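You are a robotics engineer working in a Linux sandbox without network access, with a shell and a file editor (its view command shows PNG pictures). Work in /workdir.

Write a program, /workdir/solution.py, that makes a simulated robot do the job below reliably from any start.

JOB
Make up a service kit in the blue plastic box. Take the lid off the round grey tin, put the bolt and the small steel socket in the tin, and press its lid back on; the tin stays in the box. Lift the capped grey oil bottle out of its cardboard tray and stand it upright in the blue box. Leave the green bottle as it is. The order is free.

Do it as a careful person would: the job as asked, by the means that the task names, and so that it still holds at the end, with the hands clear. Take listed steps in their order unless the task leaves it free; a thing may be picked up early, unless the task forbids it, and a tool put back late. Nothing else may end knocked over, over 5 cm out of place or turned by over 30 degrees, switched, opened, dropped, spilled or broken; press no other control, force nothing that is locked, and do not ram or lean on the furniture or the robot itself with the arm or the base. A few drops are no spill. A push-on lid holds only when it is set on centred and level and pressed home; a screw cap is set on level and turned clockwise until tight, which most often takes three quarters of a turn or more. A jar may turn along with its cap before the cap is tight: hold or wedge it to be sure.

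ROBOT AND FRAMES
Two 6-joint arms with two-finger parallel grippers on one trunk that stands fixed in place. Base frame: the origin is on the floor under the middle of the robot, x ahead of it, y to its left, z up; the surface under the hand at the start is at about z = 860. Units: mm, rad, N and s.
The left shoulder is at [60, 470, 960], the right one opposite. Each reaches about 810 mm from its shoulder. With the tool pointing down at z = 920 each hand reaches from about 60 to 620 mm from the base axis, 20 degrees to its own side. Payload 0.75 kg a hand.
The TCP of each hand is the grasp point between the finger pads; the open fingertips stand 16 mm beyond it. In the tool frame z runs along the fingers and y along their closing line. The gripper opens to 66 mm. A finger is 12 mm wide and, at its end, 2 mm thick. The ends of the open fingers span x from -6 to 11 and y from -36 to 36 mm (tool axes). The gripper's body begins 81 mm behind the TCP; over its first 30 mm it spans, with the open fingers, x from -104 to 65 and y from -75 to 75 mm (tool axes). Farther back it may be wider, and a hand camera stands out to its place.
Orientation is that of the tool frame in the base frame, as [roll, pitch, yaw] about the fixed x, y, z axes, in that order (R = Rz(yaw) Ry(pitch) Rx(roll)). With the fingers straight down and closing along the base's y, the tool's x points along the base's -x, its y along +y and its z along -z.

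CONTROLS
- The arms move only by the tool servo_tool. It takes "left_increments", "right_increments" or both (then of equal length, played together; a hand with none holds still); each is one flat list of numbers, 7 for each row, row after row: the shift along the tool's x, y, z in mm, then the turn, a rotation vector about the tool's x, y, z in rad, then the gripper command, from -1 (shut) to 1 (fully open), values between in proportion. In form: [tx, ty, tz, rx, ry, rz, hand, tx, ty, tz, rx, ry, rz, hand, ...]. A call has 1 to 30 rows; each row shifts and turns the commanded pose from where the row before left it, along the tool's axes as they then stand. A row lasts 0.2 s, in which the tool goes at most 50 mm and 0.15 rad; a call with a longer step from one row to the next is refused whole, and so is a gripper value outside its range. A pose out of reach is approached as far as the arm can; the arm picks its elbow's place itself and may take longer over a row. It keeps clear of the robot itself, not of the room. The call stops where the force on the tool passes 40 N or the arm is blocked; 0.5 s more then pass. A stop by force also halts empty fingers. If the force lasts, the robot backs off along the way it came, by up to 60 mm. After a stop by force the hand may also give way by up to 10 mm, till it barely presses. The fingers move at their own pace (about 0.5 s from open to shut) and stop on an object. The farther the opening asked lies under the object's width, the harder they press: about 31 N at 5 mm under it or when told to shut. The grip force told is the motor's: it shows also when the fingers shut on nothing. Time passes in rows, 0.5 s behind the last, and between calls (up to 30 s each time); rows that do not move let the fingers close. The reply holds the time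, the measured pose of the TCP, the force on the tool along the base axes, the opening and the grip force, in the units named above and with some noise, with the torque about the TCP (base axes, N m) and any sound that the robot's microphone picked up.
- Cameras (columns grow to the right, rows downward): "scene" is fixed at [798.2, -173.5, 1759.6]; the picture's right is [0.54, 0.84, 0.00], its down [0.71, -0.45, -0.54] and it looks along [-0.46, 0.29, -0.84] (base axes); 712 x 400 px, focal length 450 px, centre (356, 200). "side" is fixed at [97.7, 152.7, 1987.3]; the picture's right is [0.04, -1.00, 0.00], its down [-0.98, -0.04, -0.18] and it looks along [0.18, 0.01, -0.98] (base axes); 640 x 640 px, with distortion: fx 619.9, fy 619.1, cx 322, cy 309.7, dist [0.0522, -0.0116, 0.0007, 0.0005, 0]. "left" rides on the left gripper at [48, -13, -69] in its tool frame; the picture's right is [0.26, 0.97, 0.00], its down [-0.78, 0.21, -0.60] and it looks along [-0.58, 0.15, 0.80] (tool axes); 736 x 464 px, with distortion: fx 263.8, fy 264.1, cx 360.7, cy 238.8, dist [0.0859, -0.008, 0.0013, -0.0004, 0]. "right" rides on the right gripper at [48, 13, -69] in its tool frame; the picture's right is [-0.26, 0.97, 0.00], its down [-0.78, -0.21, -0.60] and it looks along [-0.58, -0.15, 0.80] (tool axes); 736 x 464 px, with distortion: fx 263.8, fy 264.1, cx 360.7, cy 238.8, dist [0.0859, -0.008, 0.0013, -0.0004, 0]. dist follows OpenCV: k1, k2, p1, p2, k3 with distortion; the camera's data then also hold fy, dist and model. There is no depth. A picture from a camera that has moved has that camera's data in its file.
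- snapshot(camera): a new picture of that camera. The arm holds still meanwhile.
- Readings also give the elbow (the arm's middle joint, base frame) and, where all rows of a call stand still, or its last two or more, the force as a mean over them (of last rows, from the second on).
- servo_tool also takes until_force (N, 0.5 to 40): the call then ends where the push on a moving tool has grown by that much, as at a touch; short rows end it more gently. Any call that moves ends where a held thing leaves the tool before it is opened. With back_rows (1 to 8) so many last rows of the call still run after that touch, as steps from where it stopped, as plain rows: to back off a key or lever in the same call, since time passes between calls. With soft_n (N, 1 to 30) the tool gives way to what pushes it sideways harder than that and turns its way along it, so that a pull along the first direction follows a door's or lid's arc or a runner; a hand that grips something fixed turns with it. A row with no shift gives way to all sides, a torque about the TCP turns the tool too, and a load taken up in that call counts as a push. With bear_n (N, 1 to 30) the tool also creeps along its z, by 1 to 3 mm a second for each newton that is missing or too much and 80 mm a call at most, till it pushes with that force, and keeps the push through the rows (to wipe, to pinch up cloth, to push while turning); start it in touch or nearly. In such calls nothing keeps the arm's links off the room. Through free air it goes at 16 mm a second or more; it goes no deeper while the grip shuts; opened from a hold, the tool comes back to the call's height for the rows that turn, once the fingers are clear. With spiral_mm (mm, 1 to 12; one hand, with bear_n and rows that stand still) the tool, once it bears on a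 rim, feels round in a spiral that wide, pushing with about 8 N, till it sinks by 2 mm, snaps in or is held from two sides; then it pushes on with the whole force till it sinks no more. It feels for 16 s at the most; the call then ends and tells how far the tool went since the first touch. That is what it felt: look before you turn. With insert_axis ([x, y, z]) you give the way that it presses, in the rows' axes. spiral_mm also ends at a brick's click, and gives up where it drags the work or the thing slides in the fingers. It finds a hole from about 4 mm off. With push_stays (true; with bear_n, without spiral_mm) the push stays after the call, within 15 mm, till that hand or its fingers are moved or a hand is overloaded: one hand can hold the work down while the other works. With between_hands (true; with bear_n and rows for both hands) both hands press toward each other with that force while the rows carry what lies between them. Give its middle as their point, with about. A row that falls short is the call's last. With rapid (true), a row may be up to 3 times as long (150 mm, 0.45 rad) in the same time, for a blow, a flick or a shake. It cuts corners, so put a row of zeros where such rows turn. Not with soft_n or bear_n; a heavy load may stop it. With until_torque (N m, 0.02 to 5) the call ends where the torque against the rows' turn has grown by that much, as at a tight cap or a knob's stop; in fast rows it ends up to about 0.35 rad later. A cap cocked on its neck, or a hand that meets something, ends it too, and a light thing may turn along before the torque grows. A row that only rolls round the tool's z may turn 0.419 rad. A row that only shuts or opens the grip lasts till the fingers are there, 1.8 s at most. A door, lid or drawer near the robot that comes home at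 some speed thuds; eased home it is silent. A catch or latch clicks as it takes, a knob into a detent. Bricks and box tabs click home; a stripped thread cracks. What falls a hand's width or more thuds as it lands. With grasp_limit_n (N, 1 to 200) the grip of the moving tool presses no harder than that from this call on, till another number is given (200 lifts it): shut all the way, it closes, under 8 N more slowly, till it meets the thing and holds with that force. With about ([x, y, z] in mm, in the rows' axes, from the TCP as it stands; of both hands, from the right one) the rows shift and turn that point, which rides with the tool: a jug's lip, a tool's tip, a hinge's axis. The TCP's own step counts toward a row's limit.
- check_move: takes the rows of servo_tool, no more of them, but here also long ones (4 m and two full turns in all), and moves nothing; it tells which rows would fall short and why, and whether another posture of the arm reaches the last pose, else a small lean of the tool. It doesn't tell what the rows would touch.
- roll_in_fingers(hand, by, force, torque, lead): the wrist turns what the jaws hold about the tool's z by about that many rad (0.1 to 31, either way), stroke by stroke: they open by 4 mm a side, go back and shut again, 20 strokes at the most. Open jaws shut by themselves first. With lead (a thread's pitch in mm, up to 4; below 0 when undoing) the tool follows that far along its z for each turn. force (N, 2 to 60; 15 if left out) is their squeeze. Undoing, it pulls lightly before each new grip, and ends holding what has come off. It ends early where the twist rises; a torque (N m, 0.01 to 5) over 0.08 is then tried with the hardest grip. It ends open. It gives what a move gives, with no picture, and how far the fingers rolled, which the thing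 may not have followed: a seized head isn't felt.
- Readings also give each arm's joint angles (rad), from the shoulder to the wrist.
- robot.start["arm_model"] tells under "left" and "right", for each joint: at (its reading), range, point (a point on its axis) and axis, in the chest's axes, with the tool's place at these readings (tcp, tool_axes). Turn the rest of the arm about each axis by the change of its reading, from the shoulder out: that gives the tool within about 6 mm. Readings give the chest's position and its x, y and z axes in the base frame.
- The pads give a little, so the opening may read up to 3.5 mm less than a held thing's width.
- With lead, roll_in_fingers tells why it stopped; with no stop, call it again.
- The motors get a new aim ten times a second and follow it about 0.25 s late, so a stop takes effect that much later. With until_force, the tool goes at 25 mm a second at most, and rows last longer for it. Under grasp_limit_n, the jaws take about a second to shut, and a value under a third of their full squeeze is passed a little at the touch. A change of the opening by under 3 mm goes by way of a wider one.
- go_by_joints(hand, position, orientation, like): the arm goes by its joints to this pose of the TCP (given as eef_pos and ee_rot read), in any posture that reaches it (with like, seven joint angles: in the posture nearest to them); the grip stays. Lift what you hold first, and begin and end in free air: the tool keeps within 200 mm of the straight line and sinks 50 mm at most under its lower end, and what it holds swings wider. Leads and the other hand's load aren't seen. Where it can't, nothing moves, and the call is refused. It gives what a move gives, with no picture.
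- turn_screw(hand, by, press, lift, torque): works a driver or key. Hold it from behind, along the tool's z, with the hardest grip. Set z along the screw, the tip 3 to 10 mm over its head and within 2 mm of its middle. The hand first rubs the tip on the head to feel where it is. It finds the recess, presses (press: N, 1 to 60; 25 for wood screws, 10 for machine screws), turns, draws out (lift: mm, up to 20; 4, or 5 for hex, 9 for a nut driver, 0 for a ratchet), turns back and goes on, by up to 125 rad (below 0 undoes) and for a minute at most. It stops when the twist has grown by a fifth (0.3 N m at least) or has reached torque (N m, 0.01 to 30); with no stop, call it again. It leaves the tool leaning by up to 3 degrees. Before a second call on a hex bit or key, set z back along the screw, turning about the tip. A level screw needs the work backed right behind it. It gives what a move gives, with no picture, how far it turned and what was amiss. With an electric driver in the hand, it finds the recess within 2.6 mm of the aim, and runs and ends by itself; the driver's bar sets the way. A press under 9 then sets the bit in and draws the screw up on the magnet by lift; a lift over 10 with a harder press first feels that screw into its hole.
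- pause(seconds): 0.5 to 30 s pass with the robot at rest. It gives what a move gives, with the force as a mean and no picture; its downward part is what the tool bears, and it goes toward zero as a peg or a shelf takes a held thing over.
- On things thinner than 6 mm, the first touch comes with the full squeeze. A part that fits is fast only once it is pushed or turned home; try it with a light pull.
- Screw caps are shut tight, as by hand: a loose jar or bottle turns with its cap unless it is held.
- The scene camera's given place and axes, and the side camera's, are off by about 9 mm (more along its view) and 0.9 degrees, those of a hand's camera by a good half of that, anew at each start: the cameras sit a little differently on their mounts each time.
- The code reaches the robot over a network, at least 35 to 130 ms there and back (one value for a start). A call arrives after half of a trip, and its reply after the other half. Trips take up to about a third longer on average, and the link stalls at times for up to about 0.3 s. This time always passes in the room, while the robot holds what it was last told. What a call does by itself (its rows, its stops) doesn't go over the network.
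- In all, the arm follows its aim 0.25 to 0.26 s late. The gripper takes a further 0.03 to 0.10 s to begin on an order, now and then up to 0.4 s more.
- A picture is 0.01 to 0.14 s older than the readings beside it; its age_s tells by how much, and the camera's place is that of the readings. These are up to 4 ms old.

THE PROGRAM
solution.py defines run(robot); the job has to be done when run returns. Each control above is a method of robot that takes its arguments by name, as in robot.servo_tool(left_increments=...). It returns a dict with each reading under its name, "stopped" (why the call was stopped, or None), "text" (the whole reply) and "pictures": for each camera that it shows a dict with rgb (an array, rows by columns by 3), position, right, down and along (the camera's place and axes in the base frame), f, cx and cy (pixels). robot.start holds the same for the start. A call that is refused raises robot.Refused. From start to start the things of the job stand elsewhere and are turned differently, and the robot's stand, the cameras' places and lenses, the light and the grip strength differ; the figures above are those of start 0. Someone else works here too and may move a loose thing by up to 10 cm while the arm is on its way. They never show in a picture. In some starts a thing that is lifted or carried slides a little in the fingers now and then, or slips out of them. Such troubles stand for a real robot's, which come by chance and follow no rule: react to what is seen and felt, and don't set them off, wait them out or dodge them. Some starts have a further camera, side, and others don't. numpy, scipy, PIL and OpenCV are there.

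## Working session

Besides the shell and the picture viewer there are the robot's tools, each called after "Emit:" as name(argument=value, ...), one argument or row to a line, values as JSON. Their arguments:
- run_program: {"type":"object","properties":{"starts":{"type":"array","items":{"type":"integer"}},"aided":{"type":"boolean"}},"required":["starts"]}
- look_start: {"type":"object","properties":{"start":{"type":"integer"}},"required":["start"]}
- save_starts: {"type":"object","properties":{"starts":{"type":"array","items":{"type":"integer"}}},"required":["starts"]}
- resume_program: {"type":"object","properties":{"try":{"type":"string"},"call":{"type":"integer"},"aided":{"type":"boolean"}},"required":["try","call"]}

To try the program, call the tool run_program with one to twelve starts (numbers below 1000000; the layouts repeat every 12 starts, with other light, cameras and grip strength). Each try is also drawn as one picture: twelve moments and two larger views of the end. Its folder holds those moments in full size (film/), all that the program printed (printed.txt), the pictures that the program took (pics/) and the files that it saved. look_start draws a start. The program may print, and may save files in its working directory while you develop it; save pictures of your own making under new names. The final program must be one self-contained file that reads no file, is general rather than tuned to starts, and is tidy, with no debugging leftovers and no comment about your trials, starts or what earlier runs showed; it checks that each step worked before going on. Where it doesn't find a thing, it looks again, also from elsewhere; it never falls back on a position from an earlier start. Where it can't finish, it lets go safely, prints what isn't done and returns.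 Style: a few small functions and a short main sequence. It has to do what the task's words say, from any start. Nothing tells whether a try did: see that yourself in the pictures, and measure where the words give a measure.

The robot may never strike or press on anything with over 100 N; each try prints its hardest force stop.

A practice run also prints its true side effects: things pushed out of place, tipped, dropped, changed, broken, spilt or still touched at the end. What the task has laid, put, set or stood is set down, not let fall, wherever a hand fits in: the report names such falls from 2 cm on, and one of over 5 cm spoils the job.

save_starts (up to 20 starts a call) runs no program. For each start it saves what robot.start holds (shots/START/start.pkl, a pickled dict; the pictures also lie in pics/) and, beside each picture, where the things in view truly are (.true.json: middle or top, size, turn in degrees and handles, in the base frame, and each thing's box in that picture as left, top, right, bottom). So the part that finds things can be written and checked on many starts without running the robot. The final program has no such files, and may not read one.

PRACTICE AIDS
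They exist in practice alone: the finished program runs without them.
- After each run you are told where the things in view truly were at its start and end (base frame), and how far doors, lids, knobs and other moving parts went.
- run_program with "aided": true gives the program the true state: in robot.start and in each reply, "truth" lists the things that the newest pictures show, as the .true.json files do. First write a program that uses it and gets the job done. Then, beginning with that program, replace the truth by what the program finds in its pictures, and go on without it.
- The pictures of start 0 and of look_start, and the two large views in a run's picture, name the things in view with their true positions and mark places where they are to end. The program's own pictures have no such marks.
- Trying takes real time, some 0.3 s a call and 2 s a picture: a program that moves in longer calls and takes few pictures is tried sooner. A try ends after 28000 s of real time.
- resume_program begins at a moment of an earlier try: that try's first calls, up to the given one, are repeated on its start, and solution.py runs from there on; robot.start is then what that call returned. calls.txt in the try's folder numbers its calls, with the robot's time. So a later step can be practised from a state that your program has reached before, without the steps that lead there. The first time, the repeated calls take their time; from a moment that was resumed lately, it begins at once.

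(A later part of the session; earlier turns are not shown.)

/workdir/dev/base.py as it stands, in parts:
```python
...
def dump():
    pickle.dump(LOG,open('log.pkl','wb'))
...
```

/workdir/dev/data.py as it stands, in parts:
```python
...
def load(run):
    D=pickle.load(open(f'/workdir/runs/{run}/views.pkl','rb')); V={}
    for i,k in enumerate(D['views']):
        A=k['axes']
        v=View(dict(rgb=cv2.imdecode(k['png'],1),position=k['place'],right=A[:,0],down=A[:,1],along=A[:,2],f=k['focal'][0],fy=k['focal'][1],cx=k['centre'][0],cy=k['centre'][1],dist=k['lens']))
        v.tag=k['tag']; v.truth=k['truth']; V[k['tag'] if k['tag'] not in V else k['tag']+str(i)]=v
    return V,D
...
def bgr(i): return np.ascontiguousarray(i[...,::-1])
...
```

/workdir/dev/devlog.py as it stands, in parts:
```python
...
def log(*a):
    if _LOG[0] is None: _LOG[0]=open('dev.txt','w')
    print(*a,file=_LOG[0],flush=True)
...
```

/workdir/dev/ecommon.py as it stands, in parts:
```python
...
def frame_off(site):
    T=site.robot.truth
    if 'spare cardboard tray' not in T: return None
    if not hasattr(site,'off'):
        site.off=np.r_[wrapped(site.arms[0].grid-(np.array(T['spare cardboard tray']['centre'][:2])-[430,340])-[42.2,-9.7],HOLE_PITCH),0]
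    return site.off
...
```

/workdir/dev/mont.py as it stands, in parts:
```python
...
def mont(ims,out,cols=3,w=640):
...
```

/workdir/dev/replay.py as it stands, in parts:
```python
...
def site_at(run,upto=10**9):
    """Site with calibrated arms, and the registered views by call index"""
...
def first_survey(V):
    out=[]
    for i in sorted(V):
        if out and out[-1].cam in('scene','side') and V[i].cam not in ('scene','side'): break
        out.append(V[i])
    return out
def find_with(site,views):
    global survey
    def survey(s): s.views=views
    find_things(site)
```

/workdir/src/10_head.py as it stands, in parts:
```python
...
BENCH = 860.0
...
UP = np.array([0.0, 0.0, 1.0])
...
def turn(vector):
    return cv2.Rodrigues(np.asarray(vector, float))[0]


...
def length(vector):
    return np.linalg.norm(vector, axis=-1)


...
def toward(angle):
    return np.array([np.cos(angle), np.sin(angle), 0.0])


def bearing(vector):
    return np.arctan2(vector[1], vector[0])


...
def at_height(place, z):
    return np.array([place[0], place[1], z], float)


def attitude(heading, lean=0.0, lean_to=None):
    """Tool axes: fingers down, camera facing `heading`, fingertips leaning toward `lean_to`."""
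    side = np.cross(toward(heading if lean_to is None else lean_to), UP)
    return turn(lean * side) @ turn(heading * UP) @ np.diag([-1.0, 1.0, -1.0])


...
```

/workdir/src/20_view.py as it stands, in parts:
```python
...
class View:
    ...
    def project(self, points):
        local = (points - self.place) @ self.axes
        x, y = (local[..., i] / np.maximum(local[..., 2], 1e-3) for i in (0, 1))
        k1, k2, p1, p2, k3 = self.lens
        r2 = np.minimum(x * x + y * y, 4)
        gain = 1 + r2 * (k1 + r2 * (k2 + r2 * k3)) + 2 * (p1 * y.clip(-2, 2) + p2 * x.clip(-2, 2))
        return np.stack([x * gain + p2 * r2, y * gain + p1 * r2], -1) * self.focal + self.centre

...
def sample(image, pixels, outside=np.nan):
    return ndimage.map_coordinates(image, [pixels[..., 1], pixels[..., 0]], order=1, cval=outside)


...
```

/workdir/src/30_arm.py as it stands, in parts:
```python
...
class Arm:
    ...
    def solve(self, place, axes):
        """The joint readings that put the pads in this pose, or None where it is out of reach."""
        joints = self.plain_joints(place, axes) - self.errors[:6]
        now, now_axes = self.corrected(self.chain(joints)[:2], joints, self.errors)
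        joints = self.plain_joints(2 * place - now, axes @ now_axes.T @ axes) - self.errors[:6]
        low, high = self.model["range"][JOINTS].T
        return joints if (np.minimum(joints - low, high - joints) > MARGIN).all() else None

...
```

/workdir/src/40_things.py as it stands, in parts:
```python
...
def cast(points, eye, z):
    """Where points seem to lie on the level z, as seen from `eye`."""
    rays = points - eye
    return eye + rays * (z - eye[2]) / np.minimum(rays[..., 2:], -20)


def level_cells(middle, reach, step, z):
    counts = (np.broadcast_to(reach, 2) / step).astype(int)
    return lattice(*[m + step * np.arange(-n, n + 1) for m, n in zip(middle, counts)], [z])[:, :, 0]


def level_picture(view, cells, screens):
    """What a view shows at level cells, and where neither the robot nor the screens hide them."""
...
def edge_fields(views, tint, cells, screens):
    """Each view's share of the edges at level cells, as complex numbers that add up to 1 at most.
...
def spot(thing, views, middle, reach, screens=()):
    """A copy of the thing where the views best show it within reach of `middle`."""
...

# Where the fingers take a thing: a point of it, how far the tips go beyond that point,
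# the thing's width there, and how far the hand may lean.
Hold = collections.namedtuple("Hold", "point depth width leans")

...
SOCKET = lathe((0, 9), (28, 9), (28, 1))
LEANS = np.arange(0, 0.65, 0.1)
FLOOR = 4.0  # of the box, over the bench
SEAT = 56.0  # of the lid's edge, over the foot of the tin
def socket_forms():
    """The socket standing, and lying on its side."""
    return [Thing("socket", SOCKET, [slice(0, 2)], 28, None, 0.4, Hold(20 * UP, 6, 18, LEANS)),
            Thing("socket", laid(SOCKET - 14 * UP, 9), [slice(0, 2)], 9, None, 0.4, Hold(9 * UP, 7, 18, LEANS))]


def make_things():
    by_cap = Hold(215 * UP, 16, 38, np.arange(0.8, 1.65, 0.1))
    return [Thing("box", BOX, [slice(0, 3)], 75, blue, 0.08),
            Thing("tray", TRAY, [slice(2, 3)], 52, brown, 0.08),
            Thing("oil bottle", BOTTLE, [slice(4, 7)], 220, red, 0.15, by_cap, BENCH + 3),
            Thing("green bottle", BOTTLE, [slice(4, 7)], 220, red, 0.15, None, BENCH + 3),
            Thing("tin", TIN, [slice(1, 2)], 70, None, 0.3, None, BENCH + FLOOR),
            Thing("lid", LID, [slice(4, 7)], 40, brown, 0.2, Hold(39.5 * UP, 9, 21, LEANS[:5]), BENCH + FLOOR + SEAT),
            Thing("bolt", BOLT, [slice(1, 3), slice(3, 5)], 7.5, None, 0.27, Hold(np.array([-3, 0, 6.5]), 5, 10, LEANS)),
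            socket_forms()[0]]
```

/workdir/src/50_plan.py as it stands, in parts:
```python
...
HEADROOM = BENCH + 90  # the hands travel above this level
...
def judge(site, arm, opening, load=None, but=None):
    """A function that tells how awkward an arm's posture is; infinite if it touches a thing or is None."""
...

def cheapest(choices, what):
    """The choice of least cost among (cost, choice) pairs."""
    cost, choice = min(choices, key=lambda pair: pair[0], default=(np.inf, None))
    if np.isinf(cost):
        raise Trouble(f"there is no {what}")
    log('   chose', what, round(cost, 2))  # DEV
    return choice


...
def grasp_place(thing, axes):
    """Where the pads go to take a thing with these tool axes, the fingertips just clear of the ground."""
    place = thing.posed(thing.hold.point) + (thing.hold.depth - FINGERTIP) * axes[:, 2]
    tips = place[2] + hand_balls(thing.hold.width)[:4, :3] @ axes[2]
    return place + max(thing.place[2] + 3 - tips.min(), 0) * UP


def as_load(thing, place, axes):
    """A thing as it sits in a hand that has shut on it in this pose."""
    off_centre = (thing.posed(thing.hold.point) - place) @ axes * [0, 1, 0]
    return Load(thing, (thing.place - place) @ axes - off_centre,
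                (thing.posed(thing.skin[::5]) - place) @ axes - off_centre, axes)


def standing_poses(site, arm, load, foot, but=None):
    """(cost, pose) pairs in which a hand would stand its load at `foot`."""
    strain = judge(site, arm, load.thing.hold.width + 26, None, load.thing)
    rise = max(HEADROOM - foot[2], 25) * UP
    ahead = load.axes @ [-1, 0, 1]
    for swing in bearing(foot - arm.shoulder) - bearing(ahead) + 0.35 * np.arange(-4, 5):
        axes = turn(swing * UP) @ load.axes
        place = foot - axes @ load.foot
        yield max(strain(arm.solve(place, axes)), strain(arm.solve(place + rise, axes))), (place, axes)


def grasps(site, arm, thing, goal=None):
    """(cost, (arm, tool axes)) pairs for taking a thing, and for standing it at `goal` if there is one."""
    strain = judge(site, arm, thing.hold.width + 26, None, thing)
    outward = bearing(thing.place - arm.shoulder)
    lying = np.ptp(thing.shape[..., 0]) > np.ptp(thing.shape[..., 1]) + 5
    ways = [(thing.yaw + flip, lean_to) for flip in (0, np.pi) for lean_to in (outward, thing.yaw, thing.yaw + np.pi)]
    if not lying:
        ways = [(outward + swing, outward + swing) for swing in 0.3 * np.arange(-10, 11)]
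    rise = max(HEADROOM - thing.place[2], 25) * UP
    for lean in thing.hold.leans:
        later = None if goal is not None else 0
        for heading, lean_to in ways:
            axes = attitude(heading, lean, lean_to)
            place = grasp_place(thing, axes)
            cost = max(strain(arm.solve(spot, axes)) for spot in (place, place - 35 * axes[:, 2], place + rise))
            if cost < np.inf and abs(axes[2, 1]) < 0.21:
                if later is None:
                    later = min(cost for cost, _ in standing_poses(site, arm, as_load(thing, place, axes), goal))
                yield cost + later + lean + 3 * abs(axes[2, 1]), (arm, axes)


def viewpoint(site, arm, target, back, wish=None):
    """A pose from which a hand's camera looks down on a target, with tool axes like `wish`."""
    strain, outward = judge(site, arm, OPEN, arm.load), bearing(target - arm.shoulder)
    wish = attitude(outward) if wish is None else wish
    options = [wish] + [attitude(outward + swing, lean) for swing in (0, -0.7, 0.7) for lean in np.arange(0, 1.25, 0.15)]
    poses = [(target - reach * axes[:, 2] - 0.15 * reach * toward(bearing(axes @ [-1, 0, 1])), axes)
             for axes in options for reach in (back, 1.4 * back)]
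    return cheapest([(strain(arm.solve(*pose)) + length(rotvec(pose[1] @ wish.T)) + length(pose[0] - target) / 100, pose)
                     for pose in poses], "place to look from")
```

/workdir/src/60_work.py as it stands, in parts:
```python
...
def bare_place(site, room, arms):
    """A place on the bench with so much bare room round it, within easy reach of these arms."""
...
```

```bash
cd /workdir && cat > dev/r3.py <<'EOF'
exec(open('/workdir/dev/replay.py').read())
ims=[]
for run in ('014_start1','014_start2','014_start3','014_start4'):
    site,V,R=site_at(run); off=frame_off(site); k=0
    for v in V.values():
        if v.cam!='right' or v.opening<60: continue
        tin=np.array(v.truth['bolt tin']['centre'])+off; lid=np.array(v.truth['lid']['centre'])
        if length(lid-tin)<100 or length(v.hand[0]-tin)>125 or R[v.i-1][0]=='snapshot': continue
        if k<3:
            m=v.project(tin+20*UP).astype(int); ims.append(bgr(v.rgb)[max(m[1]-110,0):m[1]+110,m[0]-110:m[0]+110]); print(run,v.i,v.place-tin); k+=1
mont(ims,'/workdir/v/m.png',3,400)
EOF
python3 dev/r3.py
```

```text
014_start1 53 [-47.8 -23.8 172.6]
014_start1 90 [-49.6 -25.2 180.6]
014_start1 161 [-51.1 -25.9 179.7]
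014_start2 51 [-57.3 -19.7 174.4]
014_start2 76 [-57.6 -21.9 176.1]
014_start2 107 [-56.4 -22.7 176.5]
014_start3 64 [-47.1 -27.1 166. ]
014_start3 98 [-49.6 -25.9 169.9]
014_start3 126 [-48.4 -29.3 167.3]
014_start4 54 [-63.3 -29.5 161.5]
014_start4 82 [-62.2 -32.  172.4]
014_start4 110 [-48.  -21.9 176.4]
```

View /workdir/v/m.png

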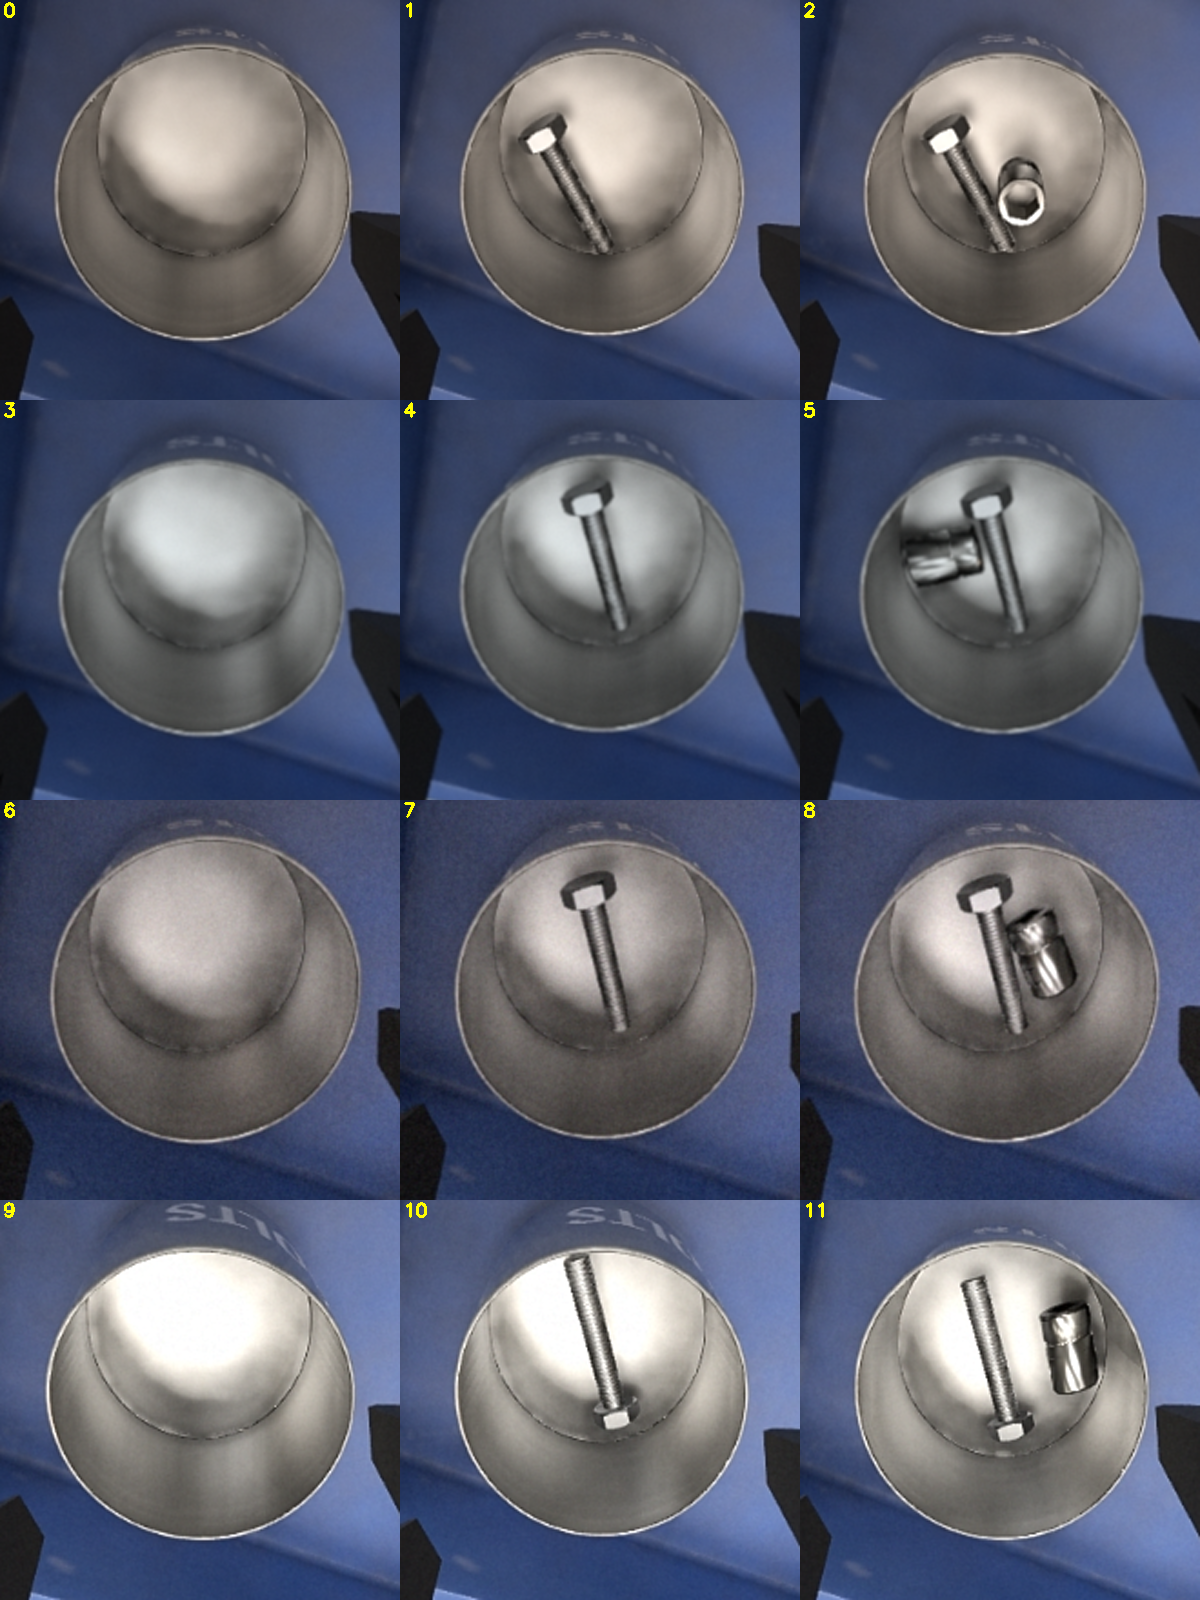

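```bash
cd /workdir && python3 - <<'EOF'
def sub(f,a,b):
    s=open(f).read(); assert s.count(a)==1,(f,a,s.count(a)); open(f,'w').write(s.replace(a,b))
sub('src/10_head.py','''def attitude(heading, lean=0.0, lean_to=None):
    """Tool axes: fingers down, camera facing `heading`, fingertips leaning toward `lean_to`."""
    side = np.cross(toward(heading if lean_to is None else lean_to), UP)
    return turn(lean * side) @ turn(heading * UP) @ np.diag([-1.0, 1.0, -1.0])
''','''def attitude(heading, lean=0.0, slant=0.0):
    """Tool axes: fingers down, camera facing `heading`, fingertips leaning that way and slanting sideways."""
    return turn(heading * UP) @ turn([slant, 0, 0]) @ turn([0, -lean, 0]) @ np.diag([-1.0, 1.0, -1.0])
''')
sub('src/40_things.py','''# the thing's width there, and how far the hand may lean.
Hold = collections.namedtuple("Hold", "point depth width leans")''','''# the thing's width there, and how the hand may lean and slant.
Hold = collections.namedtuple("Hold", "point depth width leans slants")''')
sub('src/40_things.py','LEANS = np.arange(0, 0.65, 0.1)\n','ANY_WAY = np.linspace(-0.6, 0.6, 13), np.linspace(-0.2, 0.2, 5)\n')
sub('src/40_things.py','6, 18, LEANS)','6, 18, *ANY_WAY)')
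sub('src/40_things.py','7, 18, LEANS)','7, 18, *ANY_WAY)')
sub('src/40_things.py','''    by_cap = Hold(215 * UP, 16, 38, np.arange(0.8, 1.65, 0.1))
''','''    by_cap = Hold(215 * UP, 16, 38, np.linspace(0.8, 1.6, 9), [0])
    by_knob = Hold(39.5 * UP, 9, 21, np.linspace(0, 0.4, 5), [0])
    by_shank = Hold(np.array([-3, 0, 6.5]), 5, 10, *ANY_WAY)
''')
sub('src/40_things.py','Hold(39.5 * UP, 9, 21, LEANS[:5])','by_knob')
sub('src/40_things.py','Hold(np.array([-3, 0, 6.5]), 5, 10, LEANS)','by_shank')
sub('src/40_things.py','''# Where the fingers take a thing''','''def covered_area(tin, view):
    """How much of the smooth floor of the open tin is covered by things, in square mm."""
    cells = level_cells(tin.place, 45, 0.5, tin.place[2] + 3)
    edges = np.abs(edge_fields([view], None, cells, [tin])[0]) > 0.3
    edges &= length(cells - tin.place) < 37
    return ndimage.binary_opening(ndimage.binary_closing(edges, iterations=8), iterations=4).sum() / 4


# Where the fingers take a thing''')
s=open('src/50_plan.py').read()
a=s.index('def grasps('); b=s.index('def viewpoint(')
s=s[:a]+'''def grasps(site, arm, thing, goal=None):
    """(cost, (arm, tool axes)) pairs for taking a thing, and for standing it at `goal` if there is one."""
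    strain = judge(site, arm, thing.hold.width + 26, None, thing)
    lying = np.ptp(thing.shape[..., 0]) > np.ptp(thing.shape[..., 1]) + 5
    headings = thing.yaw + np.array([0, np.pi]) if lying else bearing(thing.place - arm.shoulder) + 0.3 * np.arange(-10, 11)
    rise = max(HEADROOM - thing.place[2], 25) * UP
    for lean, slant in itertools.product(thing.hold.leans, thing.hold.slants):
        options = []
        for heading in headings:
            axes = attitude(heading, lean, slant)
            place = grasp_place(thing, axes)
            options.append((worst(strain, arm, axes, place, place - 35 * axes[:, 2], place + rise), place, axes))
        cost, place, axes = min(options, key=lambda option: option[0])
        if cost < np.inf and goal is not None:
            cost += min(later for later, _ in standing_poses(site, arm, as_load(thing, place, axes), goal))
        if cost < np.inf:
            yield cost + abs(lean) + 3 * abs(slant), (arm, axes)


'''+s[b:]
s=s.replace('''def cheapest(choices, what):''','''def worst(strain, arm, axes, *places):
    """The greatest strain of an arm at these places."""
    cost = 0
    for place in places:
        cost = max(cost, strain(arm.solve(place, axes))) if cost < np.inf else cost
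    return cost


def cheapest(choices, what):''')
s=s.replace('max(strain(arm.solve(place, axes)), strain(arm.solve(place + rise, axes))), (place, axes)','worst(strain, arm, axes, place, place + rise), (place, axes)')
s=s.replace("def standing_poses(site, arm, load, foot, but=None):","def standing_poses(site, arm, load, foot):")
open('src/50_plan.py','w').write(s)
EOF
cat > dev/r3.py <<'EOF'
exec(open('/workdir/dev/replay.py').read())
import time
for run in sys.argv[1:]:
    site,V,R=site_at(run); off=frame_off(site); out=[]
    for v in V.values():
        if v.cam!='right' or v.opening<60: continue
        tin=np.array(v.truth['bolt tin']['centre'])+off; lid=np.array(v.truth['lid']['centre'])
        if length(lid-tin)<100 or length(v.hand[0]-tin)>125 or R[v.i-1][0]=='snapshot': continue
        bx=v.truth['parts box']; site.box.place=at_height(bx['centre']+off,BENCH); site.box.yaw=np.radians(bx['yaw']); site.box.score=1
        f=spot(site.tin,[v],tin,100,[site.box])
        n=sum(length((np.array(v.truth[k]['centre'])+off-tin)[:2])<45 for k in('bolt','socket'))
        out.append((n,round(float(f.score),2),int(covered_area(f,v))))
    print(run,out)
EOF
python3 dev/r3.py 013_start0 014_start1 014_start2 014_start3 014_start4 014_start5 014_start7
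cat > dev/r1.py <<'EOF'
exec(open('/workdir/dev/replay.py').read())
import time
site,V,R=site_at('014_start5',40)
find_with(site,first_survey(V))
s=site.socket
b=bare_place(site,s.radius+8,site.arms); print(b)
for arm in site.arms:
  for goal in (None,b):
    t=time.time()
    g=[(round(c,2),np.degrees([bearing(a[1][:,1])-np.pi/2,np.arccos(-a[1][2,2]),a[1][2,1]])) for c,a in grasps(site,arm,s,goal)]
    print(arm.side,len(g),sorted(g,key=lambda x:x[0])[:5],time.time()-t)
EOF
python3 dev/r1.py | grep -v "  see\|  cap\|  lid" | cut -c1-400
```

```text
013_start0 [(np.int64(0), 0.68, 526), (np.int64(1), 0.7, 1394), (np.int64(2), 0.61, 704)]
014_start1 [(np.int64(0), 0.67, 485), (np.int64(1), 0.68, 1358), (np.int64(2), 0.69, 1956)]
014_start2 [(np.int64(0), 0.71, 488), (np.int64(1), 0.68, 1584), (np.int64(2), 0.69, 2138), (np.int64(2), 0.72, 2171)]
014_start3 [(np.int64(0), 0.69, 493), (np.int64(1), 0.69, 1526), (np.int64(2), 0.71, 2490)]
014_start4 [(np.int64(0), 0.81, 335), (np.int64(1), 0.77, 1366), (np.int64(2), 0.7, 2353)]
014_start5 [(np.int64(0), 0.66, 476), (np.int64(1), 0.69, 1489)]
014_start7 [(np.int64(0), 0.83, 487), (np.int64(0), 0.83, 497), (np.int64(0), 0.85, 507), (np.int64(0), 0.82, 519), (np.int64(0), 0.82, 510)]
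[280. -10. 860.]
right 2 [(np.float64(2.84), array([43.1, 34.8,  5.7])), (np.float64(2.9), array([43.1, 36. , 11.4]))] 1.106999158859253
right 2 [(np.float64(3.04), array([43.1, 36. , 11.4])), (np.float64(3.05), array([43.1, 34.8,  5.7]))] 1.1324787139892578
left 10 [(np.float64(1.4), array([-79.2,  17.2,   0. ])), (np.float64(1.64), array([-79.2,  18.1,   5.7])), (np.float64(1.66), array([-96.4,  18.1,  -5.7])), (np.float64(2.05), array([-113.6,   12.8,   -5.7])), (np.float64(2.09), array([-79.2,  20.6,  11.4]))] 1.5941109657287598
left 10 [(np.float64(1.88), array([-79.2,  18.1,   5.7])), (np.float64(2.24), array([-79.2,  17.2,   0. ])), (np.float64(2.31), array([-62. ,  16.2,  11.4])), (np.float64(2.32), array([-79.2,  20.6,  11.4])), (np.float64(2.33), array([-113.6,   16.2,  -11.4]))] 2.0010645389556885
```

```bash
cd /workdir && cat > dev/r4.py <<'EOF'
exec(open('/workdir/dev/replay.py').read())
if not os.path.exists('/tmp/tins.pkl'):
  D=[]
  for run in sys.argv[1:]:
    site,V,R=site_at(run); off=frame_off(site); k=0
    for v in V.values():
        if v.cam!='right' or v.opening<60: continue
        tin=np.array(v.truth['bolt tin']['centre'])+off; lid=np.array(v.truth['lid']['centre'])
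        if length(lid-tin)<100 or length(v.hand[0]-tin)>125 or R[v.i-1][0]=='snapshot': continue
        bx=v.truth['parts box']; site.box.place=at_height(bx['centre']+off,BENCH); site.box.yaw=np.radians(bx['yaw']); site.box.score=1
        f=spot(site.tin,[v],tin,100,[site.box]); k+=1
        if k<4: D.append((run,f.place,v))
  pickle.dump(D,open('/tmp/tins.pkl','wb'))
ims=[]; tin=make_things()[4]
for run,p,v in pickle.load(open('/tmp/tins.pkl','rb')):
    tin.place=p
    cells = level_cells(tin.place, 45, 0.5, tin.place[2] + 3)
    rgb,seen=level_picture(v,cells,[tin]); e=np.abs(edge_fields([v], None, cells, [tin])[0])
    im=bgr(rgb).copy(); im[~seen]//=3
    ims.append(np.hstack([im,cv2.cvtColor((e*255).astype(np.uint8),cv2.COLOR_GRAY2BGR)])); print(run,covered_area(tin,v))
mont(ims[:15],'/workdir/v/m.png',3,420)
EOF
python3 dev/r4.py 013_start0 014_start1 014_start2 014_start3 014_start4 014_start5 014_start7 | tr '\n' ' '
```

```text
013_start0 526.5 013_start0 1394.5 013_start0 704.5 014_start1 485.75 014_start1 1358.0 014_start1 1956.5 014_start2 488.25 014_start2 1584.75 014_start2 2138.5 014_start3 493.0 014_start3 1526.5 014_start3 2490.75 014_start4 335.75 014_start4 1366.5 014_start4 2353.5 014_start5 476.75 014_start5 1489.75 014_start7 487.0 014_start7 497.5 014_start7 507.75 
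```

View /workdir/v/m.png

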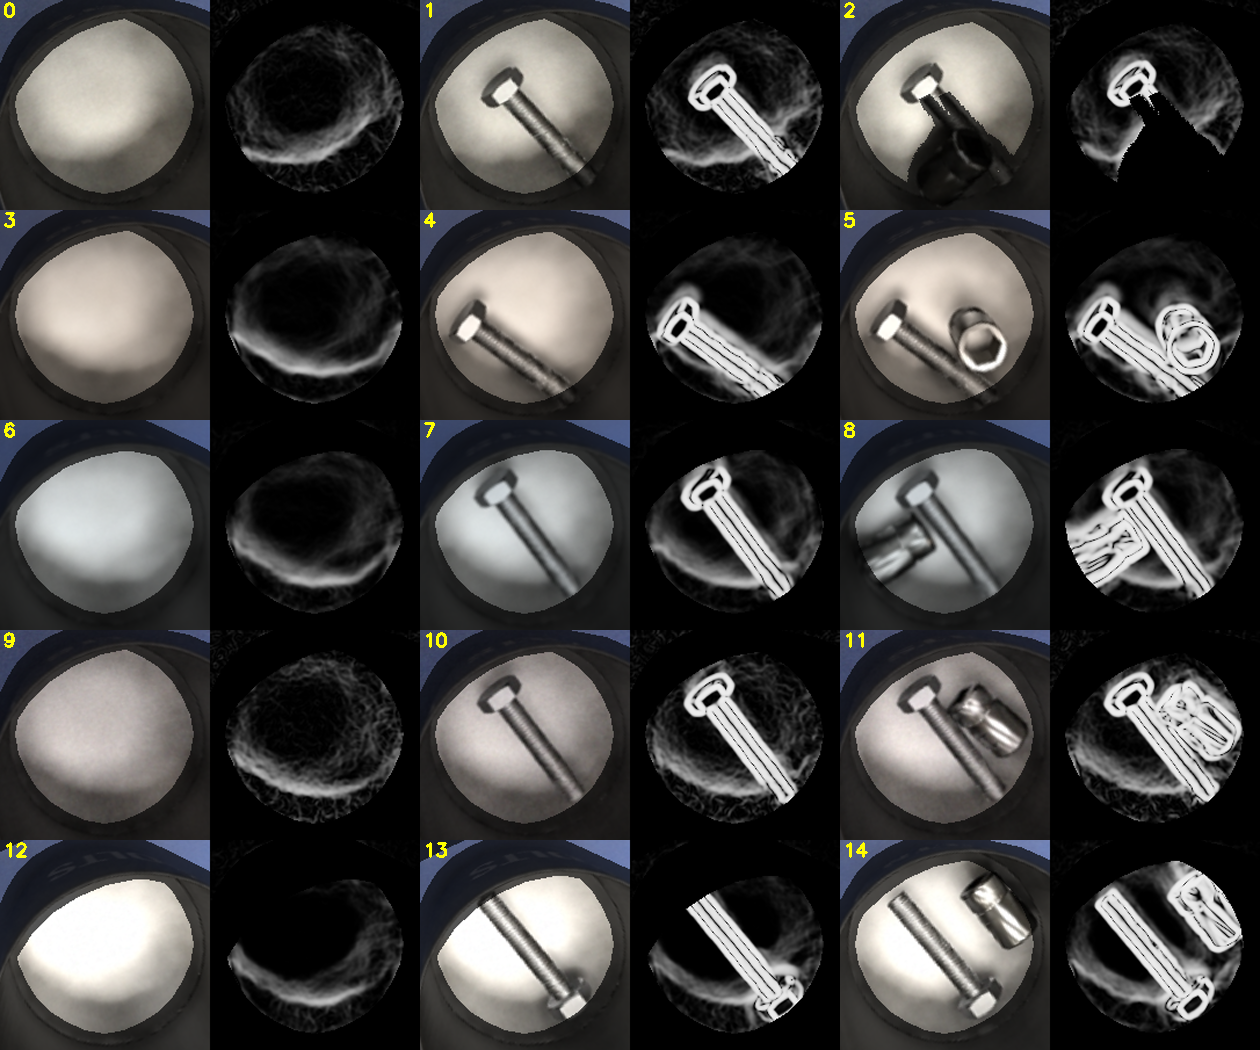

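```bash
cd /workdir && python3 - <<'EOF'
s=open('src/40_things.py').read()
a=s.index('def covered_area'); b=s.index('# Where the fingers take a thing')
s=s[:a]+'''def covered_area(tin, view):
    """How much of the smooth floor of the open tin is covered by things, in square mm."""
    cells = level_cells(tin.place, 45, 1, tin.place[2] + 3)
    shade = np.log(sample(cv2.GaussianBlur(view.grey, (0, 0), 0.8), view.project(cells), 0) + 25)
    covered = ndimage.grey_closing(ndimage.morphological_gradient(shade, 3), 7) > 0.25
    for level in (cells, cast(cells, view.place, tin.place[2] + tin.height)):
        covered &= length((level - tin.place)[..., :2]) < 38
    return ndimage.binary_opening(covered, iterations=2).sum()


'''+s[b:]
open('src/40_things.py','w').write(s)
s=open('dev/r4.py').read()
s=s[:s.index("ims=[]")]+'''tin=make_things()[4]
for run,p,v in pickle.load(open('/tmp/tins.pkl','rb')):
    tin.place=p; print(run[4:],covered_area(tin,v))
'''
open('dev/r4.py','w').write(s)
EOF
python3 dev/r4.py | tr '\n' ' '
```

```text
start0 0 start0 821 start0 1480 start1 0 start1 935 start1 1546 start2 0 start2 925 start2 1698 start3 0 start3 934 start3 1759 start4 0 start4 942 start4 1721 start5 0 start5 802 start7 0 start7 0 start7 0 
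```

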